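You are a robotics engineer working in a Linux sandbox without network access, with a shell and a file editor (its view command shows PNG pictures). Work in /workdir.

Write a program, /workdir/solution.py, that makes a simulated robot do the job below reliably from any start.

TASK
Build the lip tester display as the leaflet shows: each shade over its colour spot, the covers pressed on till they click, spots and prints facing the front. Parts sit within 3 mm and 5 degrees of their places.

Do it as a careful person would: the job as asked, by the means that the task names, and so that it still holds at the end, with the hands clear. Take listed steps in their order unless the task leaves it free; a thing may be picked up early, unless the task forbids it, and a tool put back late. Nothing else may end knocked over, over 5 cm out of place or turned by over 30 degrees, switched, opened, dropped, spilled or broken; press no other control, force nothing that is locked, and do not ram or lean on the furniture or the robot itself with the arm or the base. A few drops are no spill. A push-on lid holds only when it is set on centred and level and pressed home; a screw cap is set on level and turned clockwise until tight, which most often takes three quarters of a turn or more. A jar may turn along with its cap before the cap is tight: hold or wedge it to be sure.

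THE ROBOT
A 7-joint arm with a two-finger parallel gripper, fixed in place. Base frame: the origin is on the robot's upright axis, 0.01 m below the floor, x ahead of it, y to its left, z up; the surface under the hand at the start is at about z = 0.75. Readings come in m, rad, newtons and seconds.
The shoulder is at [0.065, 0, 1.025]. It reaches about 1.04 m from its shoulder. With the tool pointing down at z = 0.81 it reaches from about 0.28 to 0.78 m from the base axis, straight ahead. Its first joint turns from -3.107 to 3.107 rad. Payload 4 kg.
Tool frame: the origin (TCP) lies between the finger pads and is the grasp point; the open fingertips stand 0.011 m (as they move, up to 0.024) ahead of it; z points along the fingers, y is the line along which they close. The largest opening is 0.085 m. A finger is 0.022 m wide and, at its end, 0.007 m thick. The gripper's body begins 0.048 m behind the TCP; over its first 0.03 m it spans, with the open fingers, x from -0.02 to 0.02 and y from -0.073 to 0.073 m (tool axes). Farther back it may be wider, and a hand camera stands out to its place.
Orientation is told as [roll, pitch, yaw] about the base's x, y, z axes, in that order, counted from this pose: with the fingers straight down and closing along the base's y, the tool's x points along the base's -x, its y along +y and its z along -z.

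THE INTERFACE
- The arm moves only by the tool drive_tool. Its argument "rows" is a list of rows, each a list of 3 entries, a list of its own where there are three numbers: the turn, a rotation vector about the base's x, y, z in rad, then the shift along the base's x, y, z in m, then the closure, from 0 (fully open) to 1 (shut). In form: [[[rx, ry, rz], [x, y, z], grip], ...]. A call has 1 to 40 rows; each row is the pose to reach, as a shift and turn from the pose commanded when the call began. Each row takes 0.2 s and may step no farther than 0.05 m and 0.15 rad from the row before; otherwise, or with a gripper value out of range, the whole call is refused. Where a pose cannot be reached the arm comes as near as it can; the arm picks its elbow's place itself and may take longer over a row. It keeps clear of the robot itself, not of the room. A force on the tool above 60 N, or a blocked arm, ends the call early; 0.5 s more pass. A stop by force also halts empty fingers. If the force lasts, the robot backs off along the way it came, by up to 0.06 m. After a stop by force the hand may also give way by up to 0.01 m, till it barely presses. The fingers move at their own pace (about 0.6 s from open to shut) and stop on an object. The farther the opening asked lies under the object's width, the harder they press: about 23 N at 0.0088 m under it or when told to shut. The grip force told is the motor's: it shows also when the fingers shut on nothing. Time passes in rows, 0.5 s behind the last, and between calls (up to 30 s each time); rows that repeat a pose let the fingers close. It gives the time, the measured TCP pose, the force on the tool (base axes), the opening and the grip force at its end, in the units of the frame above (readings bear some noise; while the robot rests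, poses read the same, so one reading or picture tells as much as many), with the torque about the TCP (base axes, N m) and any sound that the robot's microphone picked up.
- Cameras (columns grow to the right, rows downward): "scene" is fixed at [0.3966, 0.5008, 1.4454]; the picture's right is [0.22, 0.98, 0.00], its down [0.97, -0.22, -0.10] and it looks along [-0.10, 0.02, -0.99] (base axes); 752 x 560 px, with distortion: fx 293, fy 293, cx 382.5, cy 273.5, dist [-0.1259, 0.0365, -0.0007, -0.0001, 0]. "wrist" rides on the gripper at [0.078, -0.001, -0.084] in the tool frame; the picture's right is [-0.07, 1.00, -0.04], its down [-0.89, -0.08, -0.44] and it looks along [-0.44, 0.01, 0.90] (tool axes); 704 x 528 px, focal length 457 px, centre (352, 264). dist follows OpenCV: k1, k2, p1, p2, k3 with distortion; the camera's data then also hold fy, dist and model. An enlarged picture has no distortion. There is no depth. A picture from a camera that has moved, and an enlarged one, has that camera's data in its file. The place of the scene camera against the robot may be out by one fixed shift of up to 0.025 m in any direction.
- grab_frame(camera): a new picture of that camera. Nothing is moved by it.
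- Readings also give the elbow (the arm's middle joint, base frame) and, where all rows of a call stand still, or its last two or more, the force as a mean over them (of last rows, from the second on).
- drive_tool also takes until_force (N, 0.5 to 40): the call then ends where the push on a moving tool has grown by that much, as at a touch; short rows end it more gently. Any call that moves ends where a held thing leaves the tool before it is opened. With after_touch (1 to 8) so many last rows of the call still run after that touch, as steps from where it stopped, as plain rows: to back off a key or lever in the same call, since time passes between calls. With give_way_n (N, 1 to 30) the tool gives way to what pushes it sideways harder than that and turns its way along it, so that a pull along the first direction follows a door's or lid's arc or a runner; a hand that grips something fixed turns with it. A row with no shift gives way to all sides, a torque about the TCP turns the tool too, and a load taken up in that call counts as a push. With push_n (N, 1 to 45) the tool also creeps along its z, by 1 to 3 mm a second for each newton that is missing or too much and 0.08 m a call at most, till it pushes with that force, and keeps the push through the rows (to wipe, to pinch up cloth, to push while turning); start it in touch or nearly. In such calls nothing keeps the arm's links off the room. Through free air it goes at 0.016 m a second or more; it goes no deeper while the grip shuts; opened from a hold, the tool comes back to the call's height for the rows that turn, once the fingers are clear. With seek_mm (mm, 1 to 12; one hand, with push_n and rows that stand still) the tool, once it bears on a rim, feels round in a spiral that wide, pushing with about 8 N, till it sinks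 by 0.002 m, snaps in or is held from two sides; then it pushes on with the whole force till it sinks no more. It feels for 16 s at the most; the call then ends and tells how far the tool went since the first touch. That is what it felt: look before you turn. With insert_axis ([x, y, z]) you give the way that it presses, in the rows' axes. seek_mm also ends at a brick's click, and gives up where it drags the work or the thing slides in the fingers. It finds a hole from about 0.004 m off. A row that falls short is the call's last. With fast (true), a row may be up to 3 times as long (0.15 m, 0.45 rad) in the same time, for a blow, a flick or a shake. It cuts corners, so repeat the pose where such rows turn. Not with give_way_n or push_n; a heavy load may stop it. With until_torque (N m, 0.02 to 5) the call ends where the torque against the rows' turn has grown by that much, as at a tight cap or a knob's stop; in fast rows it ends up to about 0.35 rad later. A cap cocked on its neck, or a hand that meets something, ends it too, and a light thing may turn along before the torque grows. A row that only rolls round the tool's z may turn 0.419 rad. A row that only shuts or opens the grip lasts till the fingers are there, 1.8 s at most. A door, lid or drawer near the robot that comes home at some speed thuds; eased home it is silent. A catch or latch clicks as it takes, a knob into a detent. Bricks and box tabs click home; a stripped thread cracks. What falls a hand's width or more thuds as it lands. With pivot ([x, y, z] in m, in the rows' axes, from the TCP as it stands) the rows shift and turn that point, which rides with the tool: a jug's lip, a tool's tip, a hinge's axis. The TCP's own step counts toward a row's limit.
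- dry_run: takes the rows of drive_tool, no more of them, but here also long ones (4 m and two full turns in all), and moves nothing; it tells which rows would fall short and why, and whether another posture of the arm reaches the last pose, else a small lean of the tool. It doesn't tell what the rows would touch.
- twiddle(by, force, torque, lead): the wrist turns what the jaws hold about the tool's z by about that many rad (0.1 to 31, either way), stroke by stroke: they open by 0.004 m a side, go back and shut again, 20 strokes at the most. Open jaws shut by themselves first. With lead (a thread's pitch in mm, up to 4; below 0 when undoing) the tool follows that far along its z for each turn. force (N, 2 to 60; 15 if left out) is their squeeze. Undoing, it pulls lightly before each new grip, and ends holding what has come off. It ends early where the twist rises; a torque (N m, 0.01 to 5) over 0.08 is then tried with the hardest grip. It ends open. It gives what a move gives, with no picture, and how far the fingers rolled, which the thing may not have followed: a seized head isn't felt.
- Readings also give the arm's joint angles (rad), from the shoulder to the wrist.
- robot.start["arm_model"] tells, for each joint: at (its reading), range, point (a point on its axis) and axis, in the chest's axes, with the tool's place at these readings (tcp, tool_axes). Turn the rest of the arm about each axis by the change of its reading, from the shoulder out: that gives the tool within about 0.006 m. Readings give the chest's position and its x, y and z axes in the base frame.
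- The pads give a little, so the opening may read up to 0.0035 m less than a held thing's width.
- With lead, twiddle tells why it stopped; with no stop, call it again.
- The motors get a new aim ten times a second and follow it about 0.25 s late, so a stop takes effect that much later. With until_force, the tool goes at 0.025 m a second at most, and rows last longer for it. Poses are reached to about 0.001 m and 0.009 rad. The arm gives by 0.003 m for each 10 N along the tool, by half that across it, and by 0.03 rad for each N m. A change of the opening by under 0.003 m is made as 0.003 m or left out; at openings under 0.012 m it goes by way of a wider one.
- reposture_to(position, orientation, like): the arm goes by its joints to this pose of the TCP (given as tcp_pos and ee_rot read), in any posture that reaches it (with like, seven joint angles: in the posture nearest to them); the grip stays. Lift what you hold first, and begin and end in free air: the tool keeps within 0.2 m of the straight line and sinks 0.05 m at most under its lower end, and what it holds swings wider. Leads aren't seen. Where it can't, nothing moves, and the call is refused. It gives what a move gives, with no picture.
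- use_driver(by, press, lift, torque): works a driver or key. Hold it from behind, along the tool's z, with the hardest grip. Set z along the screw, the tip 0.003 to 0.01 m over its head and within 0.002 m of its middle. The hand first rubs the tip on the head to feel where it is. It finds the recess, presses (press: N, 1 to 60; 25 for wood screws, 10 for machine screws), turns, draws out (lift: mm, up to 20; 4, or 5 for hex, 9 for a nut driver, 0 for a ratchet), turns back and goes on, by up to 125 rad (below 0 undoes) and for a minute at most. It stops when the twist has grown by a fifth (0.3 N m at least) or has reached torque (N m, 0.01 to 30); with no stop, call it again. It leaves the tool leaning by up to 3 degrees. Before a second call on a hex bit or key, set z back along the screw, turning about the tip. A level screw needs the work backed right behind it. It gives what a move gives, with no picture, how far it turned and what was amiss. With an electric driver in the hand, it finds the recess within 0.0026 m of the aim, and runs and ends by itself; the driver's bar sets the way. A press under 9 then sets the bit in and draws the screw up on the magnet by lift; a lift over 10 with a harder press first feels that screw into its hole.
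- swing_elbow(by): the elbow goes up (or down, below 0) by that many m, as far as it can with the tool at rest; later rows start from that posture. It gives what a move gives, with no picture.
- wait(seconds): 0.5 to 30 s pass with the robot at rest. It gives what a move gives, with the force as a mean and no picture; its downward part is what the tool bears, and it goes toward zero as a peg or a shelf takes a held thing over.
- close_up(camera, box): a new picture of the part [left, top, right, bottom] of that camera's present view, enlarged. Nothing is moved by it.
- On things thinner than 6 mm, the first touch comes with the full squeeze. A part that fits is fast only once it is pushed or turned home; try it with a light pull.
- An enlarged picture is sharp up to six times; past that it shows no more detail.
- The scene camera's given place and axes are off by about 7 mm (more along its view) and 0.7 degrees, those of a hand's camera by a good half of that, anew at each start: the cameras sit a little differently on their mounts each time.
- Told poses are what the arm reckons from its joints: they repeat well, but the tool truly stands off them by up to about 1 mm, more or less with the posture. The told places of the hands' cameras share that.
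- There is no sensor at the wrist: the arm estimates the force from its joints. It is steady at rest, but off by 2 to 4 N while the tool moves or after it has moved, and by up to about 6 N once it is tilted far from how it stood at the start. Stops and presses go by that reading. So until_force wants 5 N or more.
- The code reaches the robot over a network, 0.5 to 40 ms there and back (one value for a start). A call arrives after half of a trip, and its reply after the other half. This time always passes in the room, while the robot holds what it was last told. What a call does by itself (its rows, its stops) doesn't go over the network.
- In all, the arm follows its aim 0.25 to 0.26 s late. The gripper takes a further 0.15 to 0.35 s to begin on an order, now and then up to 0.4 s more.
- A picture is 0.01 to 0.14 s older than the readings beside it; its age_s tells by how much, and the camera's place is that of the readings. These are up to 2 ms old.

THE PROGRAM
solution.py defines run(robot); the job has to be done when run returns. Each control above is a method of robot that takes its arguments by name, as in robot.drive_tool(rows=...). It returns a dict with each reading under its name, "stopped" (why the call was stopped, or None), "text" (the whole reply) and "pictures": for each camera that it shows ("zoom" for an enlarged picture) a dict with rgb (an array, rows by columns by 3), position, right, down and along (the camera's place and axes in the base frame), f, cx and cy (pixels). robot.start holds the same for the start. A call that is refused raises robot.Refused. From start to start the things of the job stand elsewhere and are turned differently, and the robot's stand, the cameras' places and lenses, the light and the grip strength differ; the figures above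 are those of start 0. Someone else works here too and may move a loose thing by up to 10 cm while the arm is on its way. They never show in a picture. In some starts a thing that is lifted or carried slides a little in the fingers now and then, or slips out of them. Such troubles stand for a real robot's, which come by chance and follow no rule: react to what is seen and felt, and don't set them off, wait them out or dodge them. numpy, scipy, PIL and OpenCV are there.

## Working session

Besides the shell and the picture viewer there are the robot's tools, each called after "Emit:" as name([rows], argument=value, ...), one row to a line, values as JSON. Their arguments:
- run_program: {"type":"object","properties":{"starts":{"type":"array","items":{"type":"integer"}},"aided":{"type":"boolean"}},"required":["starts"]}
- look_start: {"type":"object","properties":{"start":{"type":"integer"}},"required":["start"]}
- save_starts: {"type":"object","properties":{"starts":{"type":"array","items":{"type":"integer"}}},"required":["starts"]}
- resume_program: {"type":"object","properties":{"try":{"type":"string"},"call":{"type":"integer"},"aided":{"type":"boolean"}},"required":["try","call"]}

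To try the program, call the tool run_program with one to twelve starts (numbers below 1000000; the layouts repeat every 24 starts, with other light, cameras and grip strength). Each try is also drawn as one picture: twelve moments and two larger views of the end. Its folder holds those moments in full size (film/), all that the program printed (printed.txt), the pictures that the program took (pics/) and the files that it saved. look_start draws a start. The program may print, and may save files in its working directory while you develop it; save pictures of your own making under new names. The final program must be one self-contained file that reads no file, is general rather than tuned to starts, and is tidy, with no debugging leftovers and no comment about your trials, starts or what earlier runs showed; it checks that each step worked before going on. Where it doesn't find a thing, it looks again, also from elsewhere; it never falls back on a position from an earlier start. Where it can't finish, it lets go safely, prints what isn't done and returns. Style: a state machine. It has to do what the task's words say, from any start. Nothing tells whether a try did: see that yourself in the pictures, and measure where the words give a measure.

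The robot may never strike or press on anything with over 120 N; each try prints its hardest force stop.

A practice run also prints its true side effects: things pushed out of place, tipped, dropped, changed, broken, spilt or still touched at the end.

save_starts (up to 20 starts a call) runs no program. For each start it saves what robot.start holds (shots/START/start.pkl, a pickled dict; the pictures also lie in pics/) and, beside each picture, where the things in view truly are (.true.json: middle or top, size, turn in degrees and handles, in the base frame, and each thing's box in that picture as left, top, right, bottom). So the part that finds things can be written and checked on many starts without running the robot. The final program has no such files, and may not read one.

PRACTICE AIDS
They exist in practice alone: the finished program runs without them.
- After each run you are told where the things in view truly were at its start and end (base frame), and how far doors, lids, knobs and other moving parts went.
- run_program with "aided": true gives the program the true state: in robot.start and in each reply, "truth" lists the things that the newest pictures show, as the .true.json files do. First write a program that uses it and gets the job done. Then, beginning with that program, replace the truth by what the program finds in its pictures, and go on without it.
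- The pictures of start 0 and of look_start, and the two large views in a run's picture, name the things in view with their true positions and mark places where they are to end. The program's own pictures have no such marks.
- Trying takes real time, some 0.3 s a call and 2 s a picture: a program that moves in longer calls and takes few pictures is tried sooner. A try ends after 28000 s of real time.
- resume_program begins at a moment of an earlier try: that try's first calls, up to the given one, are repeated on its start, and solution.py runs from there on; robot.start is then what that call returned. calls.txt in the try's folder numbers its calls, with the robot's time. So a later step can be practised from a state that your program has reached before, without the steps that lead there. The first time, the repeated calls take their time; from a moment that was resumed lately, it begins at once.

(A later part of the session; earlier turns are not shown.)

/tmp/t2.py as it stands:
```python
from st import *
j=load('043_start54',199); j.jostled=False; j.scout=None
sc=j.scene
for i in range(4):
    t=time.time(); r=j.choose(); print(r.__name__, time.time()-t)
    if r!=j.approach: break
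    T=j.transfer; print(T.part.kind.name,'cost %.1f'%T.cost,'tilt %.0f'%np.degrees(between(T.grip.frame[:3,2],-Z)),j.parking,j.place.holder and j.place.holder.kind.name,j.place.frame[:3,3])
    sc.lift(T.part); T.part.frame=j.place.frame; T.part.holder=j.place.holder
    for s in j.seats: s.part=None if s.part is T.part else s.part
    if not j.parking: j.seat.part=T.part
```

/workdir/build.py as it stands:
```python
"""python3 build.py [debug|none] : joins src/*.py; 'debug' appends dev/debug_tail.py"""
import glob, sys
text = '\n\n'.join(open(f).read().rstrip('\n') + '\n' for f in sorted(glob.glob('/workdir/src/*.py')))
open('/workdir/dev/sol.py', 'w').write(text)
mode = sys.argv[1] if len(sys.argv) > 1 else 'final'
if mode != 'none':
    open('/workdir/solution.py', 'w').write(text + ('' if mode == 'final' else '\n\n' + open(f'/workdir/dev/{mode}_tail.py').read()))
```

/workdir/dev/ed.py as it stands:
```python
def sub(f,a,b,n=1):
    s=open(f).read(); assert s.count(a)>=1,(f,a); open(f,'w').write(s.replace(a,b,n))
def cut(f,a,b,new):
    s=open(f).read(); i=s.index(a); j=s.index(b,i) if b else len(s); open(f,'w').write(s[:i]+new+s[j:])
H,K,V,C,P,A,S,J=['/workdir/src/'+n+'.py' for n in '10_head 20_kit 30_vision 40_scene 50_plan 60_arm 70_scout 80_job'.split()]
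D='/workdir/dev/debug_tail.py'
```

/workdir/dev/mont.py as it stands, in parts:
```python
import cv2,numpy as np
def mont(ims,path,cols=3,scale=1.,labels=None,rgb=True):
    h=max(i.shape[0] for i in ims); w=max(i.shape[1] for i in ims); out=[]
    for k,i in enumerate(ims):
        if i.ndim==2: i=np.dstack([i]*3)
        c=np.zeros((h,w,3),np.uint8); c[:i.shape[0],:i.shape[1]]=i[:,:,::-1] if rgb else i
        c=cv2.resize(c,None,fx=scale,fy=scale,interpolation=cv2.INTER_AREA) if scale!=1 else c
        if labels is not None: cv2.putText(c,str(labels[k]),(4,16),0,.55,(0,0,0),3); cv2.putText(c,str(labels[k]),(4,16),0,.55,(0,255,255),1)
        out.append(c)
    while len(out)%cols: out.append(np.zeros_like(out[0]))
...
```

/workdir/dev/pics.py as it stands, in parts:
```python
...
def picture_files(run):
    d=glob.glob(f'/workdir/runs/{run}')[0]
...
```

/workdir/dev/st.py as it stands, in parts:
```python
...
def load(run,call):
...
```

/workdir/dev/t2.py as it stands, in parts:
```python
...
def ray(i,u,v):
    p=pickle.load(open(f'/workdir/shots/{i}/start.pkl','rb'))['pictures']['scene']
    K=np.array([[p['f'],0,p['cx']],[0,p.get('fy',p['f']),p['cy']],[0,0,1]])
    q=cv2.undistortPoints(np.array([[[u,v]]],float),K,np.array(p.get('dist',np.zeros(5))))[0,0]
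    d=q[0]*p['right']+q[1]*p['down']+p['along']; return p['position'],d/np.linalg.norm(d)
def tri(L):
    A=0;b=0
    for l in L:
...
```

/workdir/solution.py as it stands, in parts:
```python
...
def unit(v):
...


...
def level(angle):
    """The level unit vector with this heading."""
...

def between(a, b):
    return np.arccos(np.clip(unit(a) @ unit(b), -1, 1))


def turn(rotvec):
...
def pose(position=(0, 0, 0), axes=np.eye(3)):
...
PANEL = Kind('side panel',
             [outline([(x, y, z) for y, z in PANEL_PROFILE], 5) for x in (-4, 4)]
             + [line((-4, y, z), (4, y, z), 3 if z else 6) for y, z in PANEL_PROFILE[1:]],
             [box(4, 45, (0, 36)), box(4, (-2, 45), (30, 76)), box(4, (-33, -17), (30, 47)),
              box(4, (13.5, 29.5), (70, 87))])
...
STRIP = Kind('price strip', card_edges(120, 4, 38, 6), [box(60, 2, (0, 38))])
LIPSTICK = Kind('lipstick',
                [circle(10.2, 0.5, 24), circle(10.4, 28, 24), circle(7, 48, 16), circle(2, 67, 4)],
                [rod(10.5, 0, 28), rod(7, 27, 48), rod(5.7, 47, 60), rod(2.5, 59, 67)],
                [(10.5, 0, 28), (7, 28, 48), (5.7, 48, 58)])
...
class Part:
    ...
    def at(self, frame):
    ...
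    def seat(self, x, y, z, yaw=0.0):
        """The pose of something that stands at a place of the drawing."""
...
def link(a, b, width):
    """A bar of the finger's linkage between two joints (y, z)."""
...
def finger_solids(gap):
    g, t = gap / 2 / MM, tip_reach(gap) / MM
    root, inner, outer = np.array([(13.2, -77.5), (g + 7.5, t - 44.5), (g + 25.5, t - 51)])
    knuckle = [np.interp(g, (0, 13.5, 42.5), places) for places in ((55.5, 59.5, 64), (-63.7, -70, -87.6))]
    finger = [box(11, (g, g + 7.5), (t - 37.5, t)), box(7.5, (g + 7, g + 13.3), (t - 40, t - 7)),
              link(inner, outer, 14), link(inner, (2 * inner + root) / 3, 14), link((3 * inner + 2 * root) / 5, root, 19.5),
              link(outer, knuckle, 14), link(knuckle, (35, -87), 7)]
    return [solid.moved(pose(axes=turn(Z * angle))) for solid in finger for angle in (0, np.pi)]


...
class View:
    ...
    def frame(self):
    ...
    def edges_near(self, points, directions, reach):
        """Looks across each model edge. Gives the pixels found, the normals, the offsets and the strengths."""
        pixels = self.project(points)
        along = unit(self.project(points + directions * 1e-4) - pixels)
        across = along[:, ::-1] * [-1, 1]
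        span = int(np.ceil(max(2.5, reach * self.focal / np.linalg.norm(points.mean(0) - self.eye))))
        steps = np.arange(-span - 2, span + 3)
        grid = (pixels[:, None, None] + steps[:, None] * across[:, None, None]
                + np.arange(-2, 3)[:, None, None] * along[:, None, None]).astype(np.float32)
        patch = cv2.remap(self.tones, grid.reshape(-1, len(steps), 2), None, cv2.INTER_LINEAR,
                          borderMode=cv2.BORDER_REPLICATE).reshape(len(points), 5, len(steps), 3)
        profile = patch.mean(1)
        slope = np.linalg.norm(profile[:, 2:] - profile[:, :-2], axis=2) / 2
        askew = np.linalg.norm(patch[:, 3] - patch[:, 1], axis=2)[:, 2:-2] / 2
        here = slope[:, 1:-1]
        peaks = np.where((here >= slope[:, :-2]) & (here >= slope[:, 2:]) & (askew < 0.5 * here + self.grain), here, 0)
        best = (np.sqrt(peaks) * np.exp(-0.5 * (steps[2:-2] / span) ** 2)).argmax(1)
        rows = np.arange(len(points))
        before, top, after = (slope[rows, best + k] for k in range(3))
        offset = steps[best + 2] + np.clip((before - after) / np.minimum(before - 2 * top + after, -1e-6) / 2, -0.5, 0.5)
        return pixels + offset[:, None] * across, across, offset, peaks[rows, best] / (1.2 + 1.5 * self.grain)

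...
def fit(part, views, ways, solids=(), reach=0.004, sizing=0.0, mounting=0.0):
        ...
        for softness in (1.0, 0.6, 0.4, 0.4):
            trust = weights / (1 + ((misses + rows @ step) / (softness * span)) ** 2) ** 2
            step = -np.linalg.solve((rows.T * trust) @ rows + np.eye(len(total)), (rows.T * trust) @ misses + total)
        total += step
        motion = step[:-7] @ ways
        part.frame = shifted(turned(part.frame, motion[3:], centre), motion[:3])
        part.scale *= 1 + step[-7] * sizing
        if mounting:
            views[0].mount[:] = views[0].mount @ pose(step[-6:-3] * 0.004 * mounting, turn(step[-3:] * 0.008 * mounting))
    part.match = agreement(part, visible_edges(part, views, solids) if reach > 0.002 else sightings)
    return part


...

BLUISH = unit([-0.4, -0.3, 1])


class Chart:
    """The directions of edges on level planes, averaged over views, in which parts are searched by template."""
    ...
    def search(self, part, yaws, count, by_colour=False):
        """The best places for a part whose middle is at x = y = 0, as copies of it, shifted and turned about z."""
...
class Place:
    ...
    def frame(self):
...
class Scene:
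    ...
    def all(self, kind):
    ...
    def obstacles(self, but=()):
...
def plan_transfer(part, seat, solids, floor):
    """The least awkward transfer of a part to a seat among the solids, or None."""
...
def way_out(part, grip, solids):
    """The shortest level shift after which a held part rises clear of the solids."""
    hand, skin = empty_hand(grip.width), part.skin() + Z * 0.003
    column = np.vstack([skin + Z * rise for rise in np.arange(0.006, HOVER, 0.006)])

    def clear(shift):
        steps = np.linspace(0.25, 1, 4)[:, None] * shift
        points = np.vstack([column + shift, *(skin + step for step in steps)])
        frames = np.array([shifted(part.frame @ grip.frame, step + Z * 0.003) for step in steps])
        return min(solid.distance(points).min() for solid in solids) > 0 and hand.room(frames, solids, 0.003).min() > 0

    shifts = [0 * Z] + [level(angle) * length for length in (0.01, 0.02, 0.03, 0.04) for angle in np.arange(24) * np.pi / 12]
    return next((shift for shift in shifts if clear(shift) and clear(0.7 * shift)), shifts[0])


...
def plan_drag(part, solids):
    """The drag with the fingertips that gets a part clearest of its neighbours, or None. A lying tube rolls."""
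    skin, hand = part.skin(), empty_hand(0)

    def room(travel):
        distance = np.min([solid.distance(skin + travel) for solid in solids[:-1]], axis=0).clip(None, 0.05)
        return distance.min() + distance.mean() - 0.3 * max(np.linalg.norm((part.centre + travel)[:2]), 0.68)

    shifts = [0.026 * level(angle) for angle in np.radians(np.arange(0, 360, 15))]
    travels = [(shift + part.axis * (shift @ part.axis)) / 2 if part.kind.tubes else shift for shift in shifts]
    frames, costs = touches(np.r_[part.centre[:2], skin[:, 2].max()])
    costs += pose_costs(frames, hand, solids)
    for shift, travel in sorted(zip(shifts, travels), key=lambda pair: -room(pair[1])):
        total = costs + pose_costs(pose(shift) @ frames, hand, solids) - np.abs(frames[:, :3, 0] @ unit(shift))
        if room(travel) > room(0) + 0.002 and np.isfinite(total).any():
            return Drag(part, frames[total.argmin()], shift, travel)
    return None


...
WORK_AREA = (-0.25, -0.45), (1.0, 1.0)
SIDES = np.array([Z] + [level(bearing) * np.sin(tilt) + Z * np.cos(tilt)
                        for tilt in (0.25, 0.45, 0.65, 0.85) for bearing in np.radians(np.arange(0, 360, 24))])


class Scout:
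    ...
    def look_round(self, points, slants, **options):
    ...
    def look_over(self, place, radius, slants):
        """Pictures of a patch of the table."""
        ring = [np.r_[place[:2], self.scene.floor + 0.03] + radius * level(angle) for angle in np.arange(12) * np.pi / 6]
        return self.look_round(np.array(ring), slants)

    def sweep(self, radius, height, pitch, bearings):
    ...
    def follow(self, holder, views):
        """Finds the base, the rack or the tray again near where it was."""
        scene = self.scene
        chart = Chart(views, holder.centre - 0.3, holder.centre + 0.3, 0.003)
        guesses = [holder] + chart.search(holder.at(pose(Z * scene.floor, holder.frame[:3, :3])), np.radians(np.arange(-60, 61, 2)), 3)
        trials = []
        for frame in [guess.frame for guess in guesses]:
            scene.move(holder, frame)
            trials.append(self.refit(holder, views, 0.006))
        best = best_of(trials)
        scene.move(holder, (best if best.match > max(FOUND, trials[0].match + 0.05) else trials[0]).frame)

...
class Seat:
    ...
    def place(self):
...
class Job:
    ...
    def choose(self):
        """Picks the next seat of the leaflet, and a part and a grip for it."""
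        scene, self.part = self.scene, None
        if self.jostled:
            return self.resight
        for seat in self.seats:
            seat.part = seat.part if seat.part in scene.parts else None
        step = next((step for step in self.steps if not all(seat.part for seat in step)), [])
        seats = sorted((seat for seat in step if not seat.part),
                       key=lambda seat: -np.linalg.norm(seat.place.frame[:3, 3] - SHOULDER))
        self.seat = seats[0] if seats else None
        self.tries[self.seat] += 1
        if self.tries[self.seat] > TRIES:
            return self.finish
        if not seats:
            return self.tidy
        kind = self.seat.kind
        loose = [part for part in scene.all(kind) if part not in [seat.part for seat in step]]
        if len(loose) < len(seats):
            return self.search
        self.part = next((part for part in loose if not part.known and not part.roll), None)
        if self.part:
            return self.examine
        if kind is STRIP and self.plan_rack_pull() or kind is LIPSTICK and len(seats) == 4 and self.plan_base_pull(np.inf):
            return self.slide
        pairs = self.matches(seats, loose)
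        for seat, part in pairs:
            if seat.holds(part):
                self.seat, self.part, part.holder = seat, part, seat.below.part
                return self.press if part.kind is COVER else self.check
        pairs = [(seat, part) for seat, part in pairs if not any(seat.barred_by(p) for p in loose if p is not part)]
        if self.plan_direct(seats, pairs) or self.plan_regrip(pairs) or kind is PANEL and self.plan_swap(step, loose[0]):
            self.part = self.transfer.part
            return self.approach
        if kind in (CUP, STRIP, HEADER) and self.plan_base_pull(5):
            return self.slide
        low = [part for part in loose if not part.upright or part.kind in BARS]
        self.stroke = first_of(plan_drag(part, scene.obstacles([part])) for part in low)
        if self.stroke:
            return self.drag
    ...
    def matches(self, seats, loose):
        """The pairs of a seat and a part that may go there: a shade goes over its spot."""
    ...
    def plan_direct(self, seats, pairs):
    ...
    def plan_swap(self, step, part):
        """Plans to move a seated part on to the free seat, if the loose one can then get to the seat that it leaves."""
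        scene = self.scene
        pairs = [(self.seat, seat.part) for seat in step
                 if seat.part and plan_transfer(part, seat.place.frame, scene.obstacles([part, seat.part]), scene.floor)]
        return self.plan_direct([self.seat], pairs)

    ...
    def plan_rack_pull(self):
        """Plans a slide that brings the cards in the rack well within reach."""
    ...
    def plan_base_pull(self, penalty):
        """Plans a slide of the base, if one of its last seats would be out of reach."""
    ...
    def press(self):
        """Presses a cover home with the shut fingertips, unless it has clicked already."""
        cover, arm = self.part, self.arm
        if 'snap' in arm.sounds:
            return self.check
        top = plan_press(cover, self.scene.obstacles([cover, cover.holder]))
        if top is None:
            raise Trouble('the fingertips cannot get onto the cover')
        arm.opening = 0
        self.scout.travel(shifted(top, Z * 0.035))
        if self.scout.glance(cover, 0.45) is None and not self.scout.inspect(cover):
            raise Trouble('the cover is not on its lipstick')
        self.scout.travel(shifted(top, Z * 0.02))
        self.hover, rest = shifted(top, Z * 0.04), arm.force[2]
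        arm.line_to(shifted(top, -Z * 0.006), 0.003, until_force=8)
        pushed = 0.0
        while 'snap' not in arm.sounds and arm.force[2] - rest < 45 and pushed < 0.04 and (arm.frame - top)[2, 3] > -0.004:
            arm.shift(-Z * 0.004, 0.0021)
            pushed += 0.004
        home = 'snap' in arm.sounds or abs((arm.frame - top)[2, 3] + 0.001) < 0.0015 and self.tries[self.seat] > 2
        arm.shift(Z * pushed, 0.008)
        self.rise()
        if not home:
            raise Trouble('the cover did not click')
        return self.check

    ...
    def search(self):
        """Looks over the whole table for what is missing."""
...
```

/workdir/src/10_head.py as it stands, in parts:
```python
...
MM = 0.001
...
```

```bash
cd /workdir/dev && export OMP_NUM_THREADS=1 && cat > /tmp/e.py <<'E'
from ed import *
sub(K,"""              link(inner, outer, 14), link(inner, (2 * inner + root) / 3, 14), link((3 * inner + 2 * root) / 5, root, 19.5),
              link(outer, knuckle, 14), link(knuckle, (35, -87), 7)]""","""              link(inner, outer, 14), link(inner, (2 * inner + root) / 3, 14),
              link((3 * inner + 2 * root) / 5, root, 19.5), link(outer, knuckle, 14), link(knuckle, (35, -87), 7)]""")
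sub(V,"""        offset = steps[best + 2] + np.clip((before - after) / np.minimum(before - 2 * top + after, -1e-6) / 2, -0.5, 0.5)
""","""        curvature = np.minimum(before - 2 * top + after, -1e-6)
        offset = steps[best + 2] + np.clip((before - after) / curvature / 2, -0.5, 0.5)
""")
sub(V,"""            views[0].mount[:] = views[0].mount @ pose(step[-6:-3] * 0.004 * mounting, turn(step[-3:] * 0.008 * mounting))
""","""            mount = views[0].mount
            mount[:] = mount @ pose(step[-6:-3] * 0.004 * mounting, turn(step[-3:] * 0.008 * mounting))
""")
sub(V,"BLUISH = unit([-0.4, -0.3, 1])\n\n\n","")
sub(V,"pictures\n\nclass View","pictures\n\nBLUISH = unit([-0.4, -0.3, 1])\n\n\nclass View")
sub(P,"""    shifts = [0 * Z] + [level(angle) * length for length in (0.01, 0.02, 0.03, 0.04) for angle in np.arange(24) * np.pi / 12]
""","""    shifts = [0 * Z] + [way * length for length in (0.01, 0.02, 0.03, 0.04) for way in compass(24)]
""")
sub(P,"shifts = [0.026 * level(angle) for angle in np.radians(np.arange(0, 360, 15))]","shifts = 0.026 * compass(24)")
sub(H,"def between(a, b):",'''def compass(count):
    """Level unit vectors evenly all round."""
    return np.array([level(angle) for angle in np.arange(count) * 2 * np.pi / count])


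def between(a, b):''')
sub(S,"""        ring = [np.r_[place[:2], self.scene.floor + 0.03] + radius * level(angle) for angle in np.arange(12) * np.pi / 6]
        return self.look_round(np.array(ring), slants)
""","""        return self.look_round(np.r_[place[:2], self.scene.floor + 0.03] + radius * compass(12), slants)
""")
sub(S,"""SIDES = np.array([Z] + [level(bearing) * np.sin(tilt) + Z * np.cos(tilt)
                        for tilt in (0.25, 0.45, 0.65, 0.85) for bearing in np.radians(np.arange(0, 360, 24))])
""","""SIDES = np.vstack([Z] + [compass(15) * np.sin(tilt) + Z * np.cos(tilt) for tilt in (0.25, 0.45, 0.65, 0.85)])
""")
sub(S,"""        guesses = [holder] + chart.search(holder.at(pose(Z * scene.floor, holder.frame[:3, :3])), np.radians(np.arange(-60, 61, 2)), 3)
        trials = []
""","""        model = holder.at(pose(Z * scene.floor, holder.frame[:3, :3]))
        guesses, trials = [holder] + chart.search(model, np.radians(np.arange(-60, 61, 2)), 3), []
""")
cut(J,"""        if kind is STRIP and self.plan_rack_pull()""","""        pairs = self.matches(seats, loose)""","""        return self.plan(step, seats, loose)

    def plan(self, step, seats, loose):
        \"\"\"Plans the next move toward filling one of the seats with one of the loose parts, and gives its state.\"\"\"
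        scene, kind = self.scene, self.seat.kind
        if kind is STRIP and self.plan_rack_pull():
            return self.slide
        if kind is LIPSTICK and len(seats) == len(step) and self.plan_base_pull(np.inf):
            return self.slide
""")
sub(J,'''"""Picks the next seat of the leaflet, and a part and a grip for it."""''','''"""Picks the next seat of the leaflet and sees to it that its parts are found and known."""''')
sub(J,"""        kind = self.seat.kind
        loose = [part for part in scene.all(kind) if""","""        loose = [part for part in scene.all(self.seat.kind) if""")
sub(J,"or kind is PANEL and self.plan_swap(step, loose[0]):","or self.plan_swap(step, loose[0]):")
cut(J,"""        \"\"\"Plans to move a seated part on""","""        return self.plan_direct([self.seat], pairs)""",'''        """Plans to move a seated panel on to the free seat, if the loose one can then get to the seat it leaves."""
        scene = self.scene
        pairs = [(self.seat, seat.part) for seat in step if seat.part and part.kind is PANEL
                 and plan_transfer(part, seat.place.frame, scene.obstacles([part, seat.part]), scene.floor)]
''')
sub(J,"""        while 'snap' not in arm.sounds and arm.force[2] - rest < 45 and pushed < 0.04 and (arm.frame - top)[2, 3] > -0.004:
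""","""        while ('snap' not in arm.sounds and arm.force[2] - rest < 45 and pushed < 0.04
               and (arm.frame - top)[2, 3] > -0.004):
""")
E
PYTHONPATH=$PYTHONPATH:. python3 /tmp/e.py && cd .. && python3 build.py && awk 'length>120{print FNR": "$0}' solution.py; python3 - <<'E'
import ast,re,builtins,symtable
src=open('/workdir/solution.py').read(); T=ast.parse(src)
words=re.findall(r'[A-Za-z_]\w*',src)
from collections import Counter
c=Counter(words)
defs=[n.name for n in ast.walk(T) if isinstance(n,(ast.FunctionDef,ast.ClassDef))]+[t.id for n in T.body if isinstance(n,ast.Assign) for x in n.targets for t in ast.walk(x) if isinstance(t,ast.Name)]+[a.asname or a.name for n in T.body if isinstance(n,(ast.Import,ast.ImportFrom)) for a in n.names]
loads={n.id for n in ast.walk(T) if isinstance(n,ast.Name) and isinstance(n.ctx,ast.Load)}|{n.attr for n in ast.walk(T) if isinstance(n,ast.Attribute) and isinstance(n.ctx,ast.Load)}
print('unused',[d for d in defs if d not in loads and not d.startswith('__')])
print('attrs never read',{n.attr for n in ast.walk(T) if isinstance(n,ast.Attribute) and isinstance(n.ctx,ast.Store)}-loads)
for f in ast.walk(T):
    if isinstance(f,ast.FunctionDef):
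        st={n.id for n in ast.walk(f) if isinstance(n,ast.Name) and isinstance(n.ctx,ast.Store)}|{a.arg for a in f.args.args}
        ld={n.id for n in ast.walk(f) if isinstance(n,ast.Name) and isinstance(n.ctx,ast.Load)}
        if st-ld-{'_','self'}: print(f.name,'unused',st-ld-{'_','self'})
def walk(t):
    for s in t.get_symbols():
        if s.is_global() and s.is_referenced() and s.get_name() not in defs and not hasattr(builtins,s.get_name()): print('undefined',s.get_name(),t.get_name())
    for k in t.get_children(): walk(k)
walk(symtable.symtable(src,'s','exec'))
E
cd dev; PYTHONPATH=$PYTHONPATH:. python3 /tmp/t2.py; grep -n -i "trial run\|start [0-9]\|earlier run\|debug\|open(" ../solution.py
```

```text
unused []
attrs never read set()
undefined y top
undefined z top
undefined angle top
undefined tilt top
undefined side top
undefined bar top
approach 4.592968940734863
side panel cost 0.6 tilt 75 True display base [0.474 0.38  0.778]
approach 5.107683181762695
side panel cost 2.3 tilt 48 True display base [0.592 0.328 0.757]
approach 0.06160259246826172
side panel cost 0.3 tilt 0 False display base [0.592 0.328 0.757]
approach 0.09015798568725586
lipstick bar cost 0.4 tilt 0 False display base [0.496 0.352 0.794]
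```

Emit:
run_program(starts=[200,201,202,203,204,205,206])

```text
start 200: the program ran to its end; ended at 1254 s after 729 calls; force stops 0; side effects: none; picture: runs/046_start200/film.png
truly, at the start (base frame, m): display base middle [0.423, 0.406, 0.753], turned -54.0 degrees; stepped side panel middle [0.354, 0.673, 0.793], turned -139.0 degrees; stepped side panel middle [0.322, 0.645, 0.793], turned -139.0 degrees; lipstick bar middle [0.263, 0.33, 0.749], turned 130.0 degrees; gloss bar middle [0.146, 0.573, 0.749], turned 103.0 degrees; header card middle [0.384, 0.699, 0.853], turned 131.0 degrees; price strip middle [0.292, 0.619, 0.766], turned -49.0 degrees; matt lipstick middle [0.368, 0.142, 0.776], turned -160.0 degrees; matt lipstick middle [0.47, 0.575, 0.776], turned 103.0 degrees; matt lipstick middle [0.4, 0.207, 0.776], turned 9.0 degrees; matt lipstick middle [0.513, 0.527, 0.776], turned 56.0 degrees; sealed lip gloss middle [0.669, 0.193, 0.789], turned -29.0 degrees; sealed lip gloss middle [0.639, 0.228, 0.789], turned 92.0 degrees; sealed lip gloss middle [0.61, 0.262, 0.789], turned 147.0 degrees; sealed lip gloss middle [0.58, 0.296, 0.789], turned -120.0 degrees; wand cup middle [0.569, 0.505, 0.774], turned -26.0 degrees
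truly, at the end (base frame, m): display base middle [0.423, 0.406, 0.753], turned -54.0 degrees; stepped side panel middle [0.493, 0.33, 0.796], turned -54.0 degrees; stepped side panel middle [0.371, 0.496, 0.796], turned -54.0 degrees; lipstick bar middle [0.411, 0.398, 0.797], turned -54.0 degrees; gloss bar middle [0.451, 0.427, 0.84], turned -54.0 degrees; header card middle [0.384, 0.699, 0.853], turned 131.0 degrees; price strip middle [0.292, 0.619, 0.766], turned -49.0 degrees; matt lipstick middle [0.372, 0.45, 0.829], turned -139.0 degrees; matt lipstick middle [0.398, 0.415, 0.829], turned 124.0 degrees; matt lipstick middle [0.424, 0.381, 0.829], turned 38.0 degrees; matt lipstick middle [0.449, 0.346, 0.829], turned 82.0 degrees; sealed lip gloss middle [0.413, 0.48, 0.88], turned 13.0 degrees; sealed lip gloss middle [0.438, 0.445, 0.88], turned 157.0 degrees; sealed lip gloss middle [0.464, 0.411, 0.88], turned -147.0 degrees; sealed lip gloss middle [0.489, 0.376, 0.88], turned -70.0 degrees; wand cup middle [0.569, 0.505, 0.774], turned -26.0 degrees
carry: the lipstick bar slipped out of the fingers
approach: the lipstick bar is not where it was
pick: the gloss bar slipped out of the fingers
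pick: the cover is not between the fingers
approach: the cover is not where it was
choose: no grip brings a cover to its place
choose: no grip brings a cover to its place
choose: no grip brings a cover to its place
choose: no grip brings a cover to its place
Not done: 1 x cover, 1 x wand cup, 1 x price strip, 1 x header card

start 201: the program ran to its end; ended at 863 s after 493 calls; force stops 0; side effects: none; picture: runs/046_start201/film.png
truly, at the start (base frame, m): display base middle [0.378, 0.554, 0.762], turned 33.0 degrees; stepped side panel middle [0.163, 0.772, 0.798], turned -134.0 degrees; stepped side panel middle [0.137, 0.744, 0.798], turned -134.0 degrees; lipstick bar middle [-0.016, 0.599, 0.759], turned 132.0 degrees; gloss bar middle [0.076, 0.628, 0.759], turned -41.0 degrees; header card middle [0.189, 0.798, 0.854], turned 136.0 degrees; price strip middle [0.111, 0.718, 0.774], turned -44.0 degrees; matt lipstick middle [0.441, 0.451, 0.783], turned -45.0 degrees; matt lipstick middle [0.421, 0.212, 0.783], turned -129.0 degrees; matt lipstick middle [0.361, 0.294, 0.783], turned 70.0 degrees; matt lipstick middle [0.652, 0.367, 0.783], turned 114.0 degrees; sealed lip gloss middle [0.545, 0.409, 0.795], turned -66.0 degrees; sealed lip gloss middle [0.57, 0.376, 0.795], turned -124.0 degrees; sealed lip gloss middle [0.594, 0.342, 0.795], turned 177.0 degrees; sealed lip gloss middle [0.52, 0.442, 0.795], turned -18.0 degrees; wand cup middle [0.297, 0.381, 0.781], turned 57.0 degrees
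truly, at the end (base frame, m): display base middle [0.378, 0.554, 0.762], turned 33.0 degrees; stepped side panel middle [0.294, 0.512, 0.801], turned 33.0 degrees; stepped side panel middle [0.452, 0.613, 0.801], turned 33.0 degrees; lipstick bar middle [0.386, 0.543, 0.802], turned 33.0 degrees; gloss bar middle [0.362, 0.581, 0.842], turned 33.0 degrees; header card middle [0.343, 0.609, 0.857], turned 33.0 degrees; price strip middle [0.377, 0.482, 0.777], turned 33.0 degrees; matt lipstick middle [0.337, 0.51, 0.831], turned -7.0 degrees; matt lipstick middle [0.369, 0.532, 0.831], turned -68.0 degrees; matt lipstick middle [0.403, 0.553, 0.831], turned 119.0 degrees; matt lipstick middle [0.437, 0.574, 0.831], turned -169.0 degrees; sealed lip gloss middle [0.312, 0.548, 0.878], turned -45.0 degrees; sealed lip gloss middle [0.346, 0.57, 0.878], turned -61.0 degrees; sealed lip gloss middle [0.379, 0.592, 0.878], turned 164.0 degrees; sealed lip gloss middle [0.412, 0.613, 0.878], turned -31.0 degrees; wand cup middle [0.459, 0.542, 0.789], turned -51.0 degrees
The display is built.

start 202: the program ran to its end; ended at 872 s after 511 calls; force stops 0; side effects: none; picture: runs/046_start202/film.png
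truly, at the start (base frame, m): display base middle [0.38, 0.425, 0.754], turned 49.0 degrees; stepped side panel middle [0.287, 0.685, 0.793], turned -134.0 degrees; stepped side panel middle [0.258, 0.655, 0.793], turned -134.0 degrees; lipstick bar middle [0.162, 0.566, 0.75], turned 145.0 degrees; gloss bar middle [0.099, 0.491, 0.75], turned 131.0 degrees; header card middle [0.315, 0.714, 0.854], turned 136.0 degrees; price strip middle [0.23, 0.626, 0.767], turned -44.0 degrees; matt lipstick middle [0.648, 0.417, 0.777], turned 64.0 degrees; matt lipstick middle [0.395, 0.247, 0.777], turned -154.0 degrees; matt lipstick middle [0.703, 0.378, 0.777], turned 97.0 degrees; matt lipstick middle [0.445, 0.597, 0.777], turned 13.0 degrees; sealed lip gloss middle [0.611, 0.33, 0.79], turned -117.0 degrees; sealed lip gloss middle [0.646, 0.303, 0.79], turned -166.0 degrees; sealed lip gloss middle [0.682, 0.275, 0.79], turned -96.0 degrees; sealed lip gloss middle [0.575, 0.358, 0.79], turned 18.0 degrees; wand cup middle [0.61, 0.45, 0.775], turned -152.0 degrees
truly, at the end (base frame, m): display base middle [0.38, 0.425, 0.754], turned 49.0 degrees; stepped side panel middle [0.305, 0.355, 0.797], turned 49.0 degrees; stepped side panel middle [0.439, 0.51, 0.797], turned 49.0 degrees; lipstick bar middle [0.393, 0.415, 0.798], turned 49.0 degrees; gloss bar middle [0.355, 0.448, 0.841], turned 49.0 degrees; header card middle [0.327, 0.472, 0.857], turned 49.0 degrees; price strip middle [0.401, 0.349, 0.77], turned 49.0 degrees; matt lipstick middle [0.35, 0.367, 0.829], turned 173.0 degrees; matt lipstick middle [0.379, 0.398, 0.829], turned -76.0 degrees; matt lipstick middle [0.408, 0.432, 0.829], turned 176.0 degrees; matt lipstick middle [0.435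, 0.465, 0.829], turned 49.0 degrees; sealed lip gloss middle [0.313, 0.4, 0.88], turned -82.0 degrees; sealed lip gloss middle [0.341, 0.432, 0.88], turned -117.0 degrees; sealed lip gloss middle [0.37, 0.465, 0.88], turned -66.0 degrees; sealed lip gloss middle [0.398, 0.497, 0.88], turned 52.0 degrees; wand cup middle [0.469, 0.436, 0.783], turned 4.0 degrees
carry: the lip gloss slipped out of the fingers
The display is built.

start 203: the program ran to its end; ended at 891 s after 521 calls; force stops 0; side effects: none; picture: runs/046_start203/film.png
truly, at the start (base frame, m): display base middle [0.326, 0.475, 0.754], turned -36.0 degrees; stepped side panel middle [0.171, 0.692, 0.794], turned -131.0 degrees; stepped side panel middle [0.143, 0.661, 0.794], turned -131.0 degrees; lipstick bar middle [0.016, 0.55, 0.751], turned 136.0 degrees; gloss bar middle [0.204, 0.312, 0.751], turned 149.0 degrees; header card middle [0.197, 0.722, 0.854], turned 139.0 degrees; price strip middle [0.117, 0.631, 0.767], turned -41.0 degrees; matt lipstick middle [0.438, 0.188, 0.777], turned -106.0 degrees; matt lipstick middle [0.143, 0.462, 0.777], turned 102.0 degrees; matt lipstick middle [0.366, 0.249, 0.777], turned 167.0 degrees; matt lipstick middle [0.398, 0.21, 0.777], turned 153.0 degrees; sealed lip gloss middle [0.532, 0.357, 0.791], turned -74.0 degrees; sealed lip gloss middle [0.497, 0.387, 0.791], turned 174.0 degrees; sealed lip gloss middle [0.6, 0.298, 0.791], turned -123.0 degrees; sealed lip gloss middle [0.566, 0.328, 0.791], turned 30.0 degrees; wand cup middle [0.314, 0.309, 0.775], turned 167.0 degrees
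truly, at the end (base frame, m): display base middle [0.326, 0.475, 0.754], turned -36.0 degrees; stepped side panel middle [0.415, 0.424, 0.797], turned -36.0 degrees; stepped side panel middle [0.25, 0.544, 0.797], turned -36.0 degrees; lipstick bar middle [0.318, 0.463, 0.798], turned -36.0 degrees; gloss bar middle [0.346, 0.502, 0.841], turned -36.0 degrees; header card middle [0.367, 0.533, 0.857], turned -36.0 degrees; price strip middle [0.253, 0.446, 0.77], turned -36.0 degrees; matt lipstick middle [0.266, 0.502, 0.83], turned -67.0 degrees; matt lipstick middle [0.301, 0.476, 0.83], turned 112.0 degrees; matt lipstick middle [0.335, 0.451, 0.83], turned -108.0 degrees; matt lipstick middle [0.371, 0.425, 0.83], turned -153.0 degrees; sealed lip gloss middle [0.294, 0.541, 0.881], turned -47.0 degrees; sealed lip gloss middle [0.328, 0.515, 0.881], turned -133.0 degrees; sealed lip gloss middle [0.364, 0.49, 0.881], turned -39.0 degrees; sealed lip gloss middle [0.399, 0.465, 0.881], turned 11.0 degrees; wand cup middle [0.346, 0.388, 0.784], turned 144.0 degrees
approach: the cover is not where it was
The display is built.

start 204: the program ran to its end; ended at 970 s after 530 calls; force stops 0; side effects: lb lip red on the floor; picture: runs/046_start204/film.png
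truly, at the start (base frame, m): display base middle [0.377, 0.404, 0.742], turned 73.0 degrees; stepped side panel middle [0.31, 0.725, 0.781], turned -124.0 degrees; stepped side panel middle [0.288, 0.691, 0.781], turned 56.0 degrees; lipstick bar middle [0.148, 0.547, 0.739], turned -43.0 degrees; gloss bar middle [0.21, 0.589, 0.739], turned -52.0 degrees; header card middle [0.331, 0.757, 0.839], turned 146.0 degrees; price strip middle [0.266, 0.659, 0.755], turned -34.0 degrees; matt lipstick middle [0.465, 0.142, 0.765], turned 93.0 degrees; matt lipstick middle [0.518, 0.604, 0.765], turned 92.0 degrees; matt lipstick middle [0.419, 0.188, 0.765], turned -101.0 degrees; matt lipstick middle [0.596, 0.125, 0.765], turned -19.0 degrees; sealed lip gloss middle [0.67, 0.271, 0.778], turned 70.0 degrees; sealed lip gloss middle [0.624, 0.345, 0.778], turned 84.0 degrees; sealed lip gloss middle [0.694, 0.235, 0.778], turned -167.0 degrees; sealed lip gloss middle [0.647, 0.308, 0.778], turned 162.0 degrees; wand cup middle [0.533, 0.107, 0.763], turned 159.0 degrees
truly, at the end (base frame, m): display base middle [0.377, 0.404, 0.742], turned 73.0 degrees; stepped side panel middle [0.338, 0.313, 0.784], turned 73.0 degrees; stepped side panel middle [0.396, 0.502, 0.784], turned 73.0 degrees; lipstick bar middle [0.391, 0.4, 0.785], turned 73.0 degrees; gloss bar middle [0.345, 0.415, 0.827], turned 73.0 degrees; header card middle [0.331, 0.757, 0.839], turned 146.0 degrees; price strip middle [0.266, 0.659, 0.755], turned -34.0 degrees; matt lipstick middle [0.314, -0.073, 0.001], turned -108.0 degrees; matt lipstick middle [0.385, 0.381, 0.816], turned 178.0 degrees; matt lipstick middle [0.397, 0.42, 0.816], turned -174.0 degrees; matt lipstick middle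 [0.41, 0.46, 0.816], turned 39.0 degrees; sealed lip gloss middle [0.67, 0.271, 0.778], turned 70.0 degrees; sealed lip gloss middle [0.624, 0.345, 0.778], turned 84.0 degrees; sealed lip gloss middle [0.694, 0.235, 0.778], turned -167.0 degrees; sealed lip gloss middle [0.647, 0.308, 0.778], turned 162.0 degrees; wand cup middle [0.533, 0.107, 0.763], turned 159.0 degrees
carry: the lipstick slipped out of the fingers
Not done: 1 x lipstick, 4 x lip gloss, 4 x cover, 1 x wand cup, 1 x price strip, 1 x header card

start 205: the program ran to its end; ended at 1075 s after 622 calls; force stops 0; side effects: none; picture: runs/046_start205/film.png
truly, at the start (base frame, m): display base middle [0.52, 0.384, 0.753], turned 39.0 degrees; stepped side panel middle [0.447, 0.603, 0.791], turned -154.0 degrees; stepped side panel middle [0.411, 0.586, 0.791], turned -154.0 degrees; lipstick bar middle [0.223, 0.401, 0.75], turned -51.0 degrees; gloss bar middle [0.286, 0.498, 0.75], turned -62.0 degrees; header card middle [0.481, 0.62, 0.848], turned 116.0 degrees; price strip middle [0.377, 0.569, 0.765], turned -64.0 degrees; matt lipstick middle [0.657, 0.316, 0.775], turned -118.0 degrees; matt lipstick middle [0.501, -0.018, 0.775], turned 165.0 degrees; matt lipstick middle [0.713, 0.205, 0.775], turned 46.0 degrees; matt lipstick middle [0.479, 0.195, 0.775], turned -10.0 degrees; sealed lip gloss middle [0.589, 0.166, 0.787], turned 25.0 degrees; sealed lip gloss middle [0.621, 0.137, 0.787], turned 114.0 degrees; sealed lip gloss middle [0.684, 0.079, 0.787], turned -180.0 degrees; sealed lip gloss middle [0.652, 0.108, 0.787], turned 8.0 degrees; wand cup middle [0.381, 0.234, 0.773], turned -45.0 degrees
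truly, at the end (base frame, m): display base middle [0.52, 0.384, 0.753], turned 39.0 degrees; stepped side panel middle [0.438, 0.332, 0.794], turned 39.0 degrees; stepped side panel middle [0.59, 0.453, 0.794], turned 39.0 degrees; lipstick bar middle [0.529, 0.374, 0.795], turned 39.0 degrees; gloss bar middle [0.5, 0.411, 0.835], turned 39.0 degrees; header card middle [0.452, 0.602, 0.848], turned 113.0 degrees; price strip middle [0.348, 0.557, 0.765], turned -67.0 degrees; matt lipstick middle [0.481, 0.336, 0.825], turned -48.0 degrees; matt lipstick middle [0.514, 0.361, 0.825], turned -93.0 degrees; matt lipstick middle [0.546, 0.387, 0.825], turned 129.0 degrees; matt lipstick middle [0.577, 0.413, 0.825], turned -67.0 degrees; sealed lip gloss middle [0.453, 0.373, 0.873], turned 43.0 degrees; sealed lip gloss middle [0.485, 0.398, 0.873], turned 138.0 degrees; sealed lip gloss middle [0.517, 0.424, 0.873], turned -141.0 degrees; sealed lip gloss middle [0.548, 0.449, 0.873], turned 46.0 degrees; wand cup middle [0.605, 0.38, 0.781], turned -130.0 degrees
pick: the lipstick bar slipped out of the fingers
carry: the cover slipped out of the fingers
pick: the price strip slipped out of the fingers
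pick: the fingers did not close on the price strip
choose: no grip brings a price strip to its place
choose: no grip brings a price strip to its place
Not done: 1 x price strip, 1 x header card

start 206: the program ran to its end; ended at 774 s after 480 calls; force stops 0; side effects: none; picture: runs/046_start206/film.png
truly, at the start (base frame, m): display base middle [0.262, 0.483, 0.755], turned -53.0 degrees; stepped side panel middle [0.097, 0.706, 0.792], turned -155.0 degrees; stepped side panel middle [0.062, 0.689, 0.792], turned 25.0 degrees; lipstick bar middle [-0.062, 0.532, 0.752], turned -48.0 degrees; gloss bar middle [0.032, 0.542, 0.752], turned -47.0 degrees; header card middle [0.131, 0.722, 0.849], turned 115.0 degrees; price strip middle [0.028, 0.673, 0.767], turned -65.0 degrees; matt lipstick middle [0.316, 0.192, 0.777], turned -143.0 degrees; matt lipstick middle [0.367, 0.554, 0.777], turned 121.0 degrees; matt lipstick middle [0.456, 0.539, 0.777], turned -68.0 degrees; matt lipstick middle [0.27, 0.665, 0.777], turned -2.0 degrees; sealed lip gloss middle [0.518, 0.353, 0.789], turned -174.0 degrees; sealed lip gloss middle [0.554, 0.332, 0.789], turned -98.0 degrees; sealed lip gloss middle [0.481, 0.375, 0.789], turned -102.0 degrees; sealed lip gloss middle [0.445, 0.397, 0.789], turned 124.0 degrees; wand cup middle [0.183, 0.361, 0.775], turned -162.0 degrees
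truly, at the end (base frame, m): display base middle [0.262, 0.483, 0.755], turned -53.0 degrees; stepped side panel middle [0.327, 0.413, 0.795], turned -53.0 degrees; stepped side panel middle [0.213, 0.567, 0.795], turned -53.0 degrees; lipstick bar middle [0.25, 0.476, 0.796], turned -53.0 degrees; gloss bar middle [0.287, 0.503, 0.837], turned -53.0 degrees; header card middle [0.316, 0.523, 0.852], turned -53.0 degrees; price strip middle [0.189, 0.479, 0.77], turned -53.0 degrees; matt lipstick middle [0.214, 0.525, 0.826], turned -121.0 degrees; matt lipstick middle [0.238, 0.491, 0.826], turned 129.0 degrees; matt lipstick middle [0.261, 0.46, 0.826], turned -48.0 degrees; matt lipstick middle [0.286, 0.428, 0.826], turned -12.0 degrees; sealed lip gloss middle [0.252, 0.552, 0.874], turned -125.0 degrees; sealed lip gloss middle [0.275, 0.519, 0.874], turned -46.0 degrees; sealed lip gloss middle [0.299, 0.487, 0.874], turned -50.0 degrees; sealed lip gloss middle [0.323, 0.455, 0.874], turned 158.0 degrees; wand cup middle [0.255, 0.401, 0.783], turned -39.0 degrees
The display is built.
```

```bash
cd /workdir/dev && cat pics.py; head -3 ../runs/046_start200/calls.txt; grep -n "left the tool\|thud" ../runs/046_start20[0245]/calls.txt | cut -c1-220; ls ../runs/046_start200/pics | wc -l
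```

```text
"""python3 dev/pics.py run:call[,call..] run:call.. [cols= scale=] -> /tmp/p.png ; picture at or before each call"""
import sys,glob,cv2,json
from mont import mont
def picture_files(run):
    d=glob.glob(f'/workdir/runs/{run}')[0]
    calls=[int(l.split()[0]) for l in open(d+'/calls.txt') if l.split()[0].isdigit() and l.split()[-1] in('grab_frame','close_up')]
    files=sorted([f for f in glob.glob(d+'/pics/*.png') if '/000_' not in f],key=lambda f:int(f.split('/')[-1].split('_')[0]))
    return dict(zip(calls,files))
def picture(run,n):
    P=picture_files(run); f=P[max(c for c in P if c<=n)]
    p=json.load(open(f[:-3]+'json')); p['rgb']=cv2.imread(f)[:,:,::-1].copy(); return p
if __name__=='__main__':
    opt=dict(a.split('=') for a in sys.argv[1:] if '=' in a); ims=[];L=[]
    for a in sys.argv[1:]:
        if '=' in a: continue
        run,cs=a.split(':')
        for c in cs.split(','): ims.append(picture(run,int(c))['rgb']); L.append(run[-2:]+':'+c)
    mont(ims,'/tmp/p.png',int(opt.get('cols',3)),float(opt.get('scale',.55)),L)
1 0.0 s grab_frame
2 5.4 s reposture_to
3 7.4 s drive_tool
574
```

View /workdir/runs/046_start200/film.png

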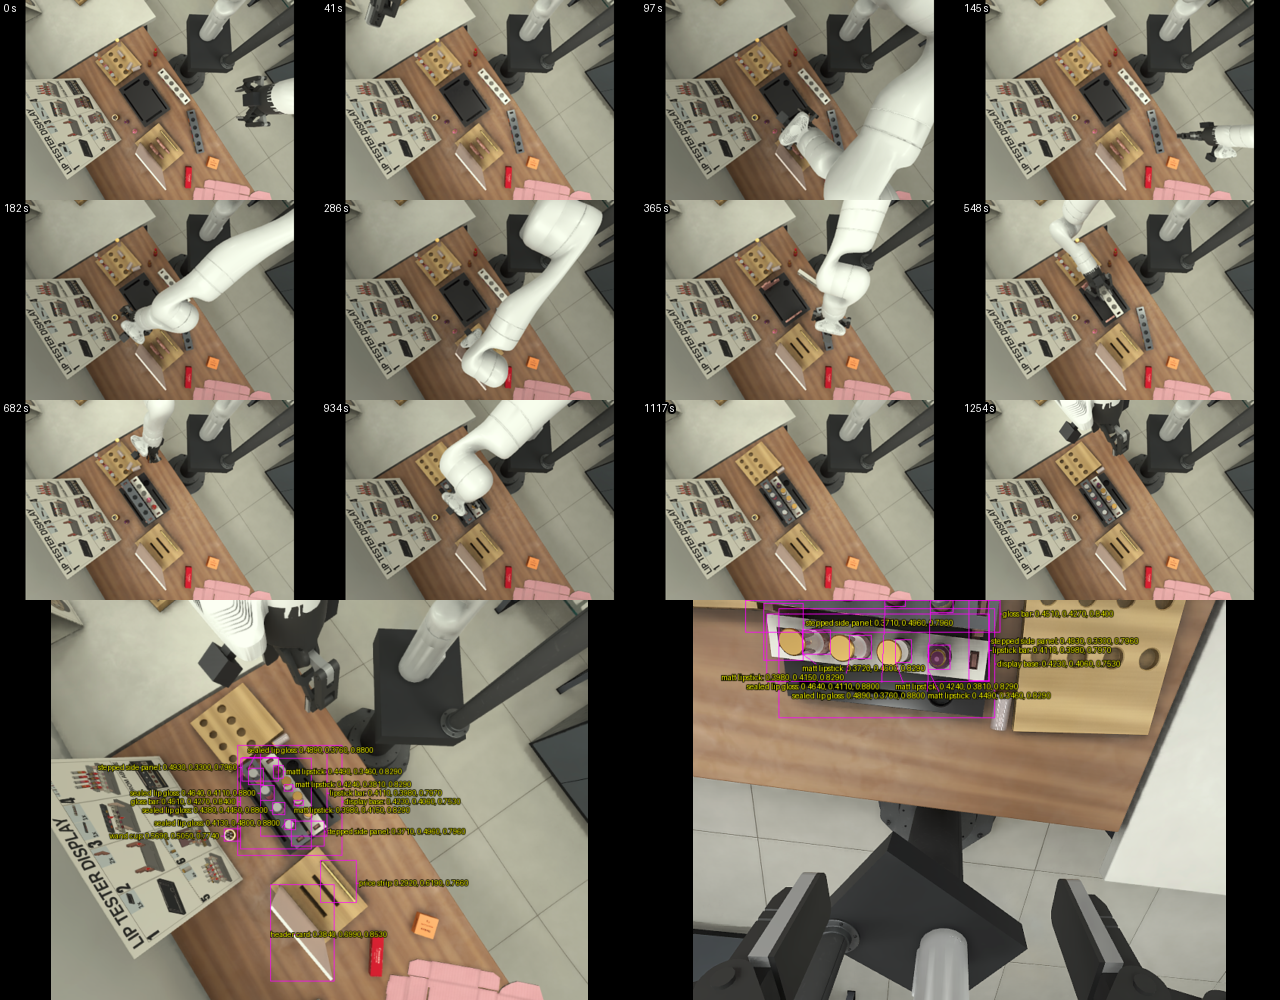

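```bash
cd /workdir/dev && export OMP_NUM_THREADS=1 && cat > at.py <<'E'
"""python3 at.py run x y z [from to n size]: crops of all pictures that show a place"""
from st import *
from pics import picture_files,picture
from mont import mont
import json
run=sys.argv[1]; c=np.array(sys.argv[2:5],float); a,b,n,size=[int(x) for x in sys.argv[5:9]]
P=picture_files(run); out=[]
for k in sorted(P):
    if not a<=k<=b: continue
    p=json.load(open(P[k][:-3]+'json')); l=(c-p['position'])@np.array([p['right'],p['down'],p['along']]).T
    if l[2]<.05: continue
    u=l[:2]/l[2]*p['f']+[p['cx'],p['cy']]
    if (u>20).all() and (u<[684,508]).all(): out.append((k,u,p['f']/l[2]))
pick=[out[i] for i in np.unique(np.linspace(0,len(out)-1,n).round().astype(int))]; ims=[]
for k,u,s in pick:
    z=200/(s*size*MM); ims.append(cv2.warpAffine(cv2.imread(P[k])[:,:,::-1],np.array([[z,0,100-z*u[0]],[0,z,100-z*u[1]]]),(200,200)))
mont(ims,'/tmp/p.png',6,1,[str(k) for k,_,_ in pick])
E
python3 at.py 046_start200 0.455 0.265 0.75 0 660 24 200
```

```text
(no output)
```

View /tmp/p.png

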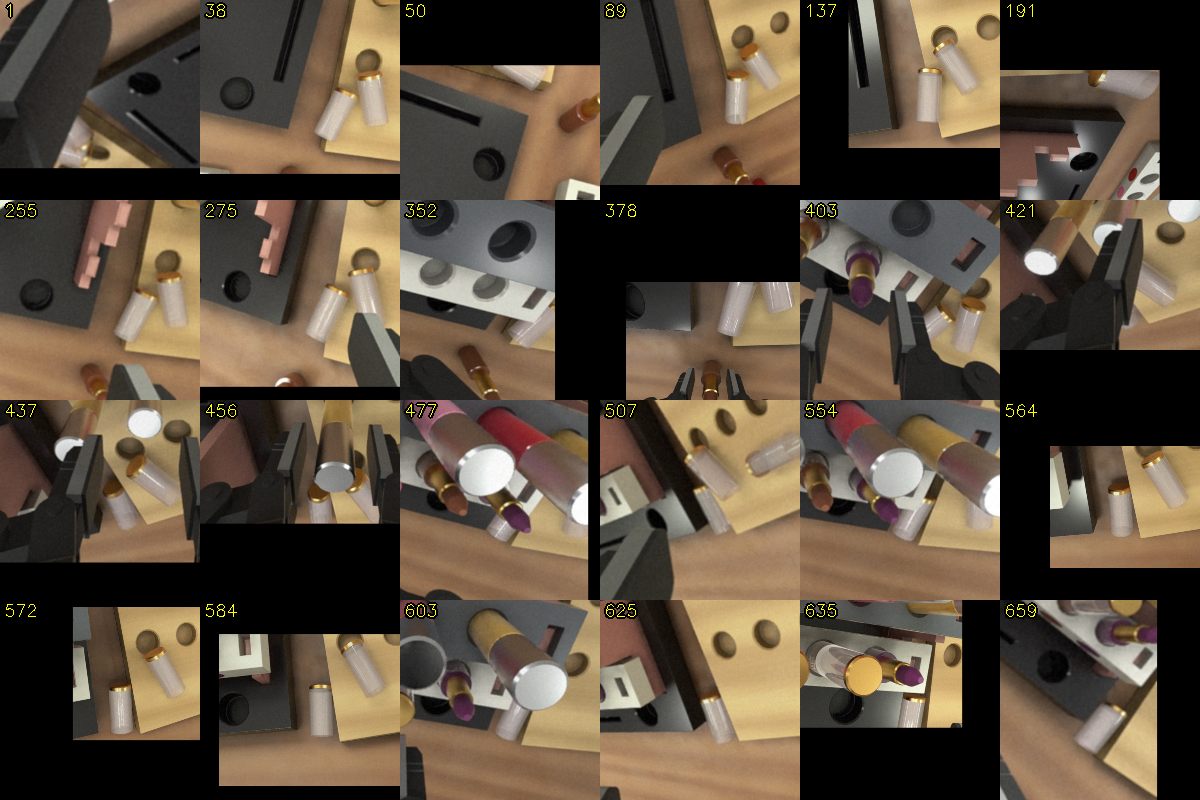

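```bash
cd /workdir/dev && export OMP_NUM_THREADS=1 && python3 at.py 046_start205 0.35 0.557 0.775 470 600 24 220
```

```text
(no output)
```

View /tmp/p.png

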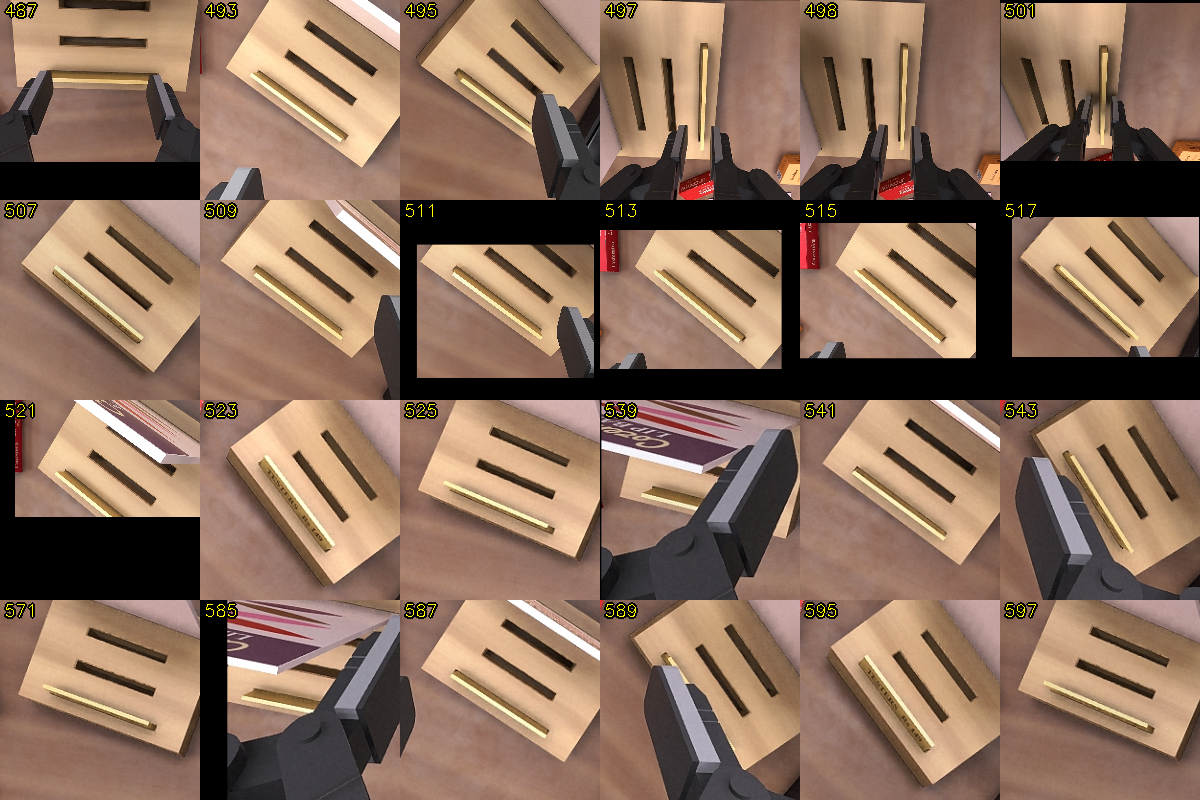

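```bash
cd /workdir/dev && python3 pics.py 046_start205:551,555,559,562,565,569 cols=3 scale=0.5
```

```text
(no output)
```

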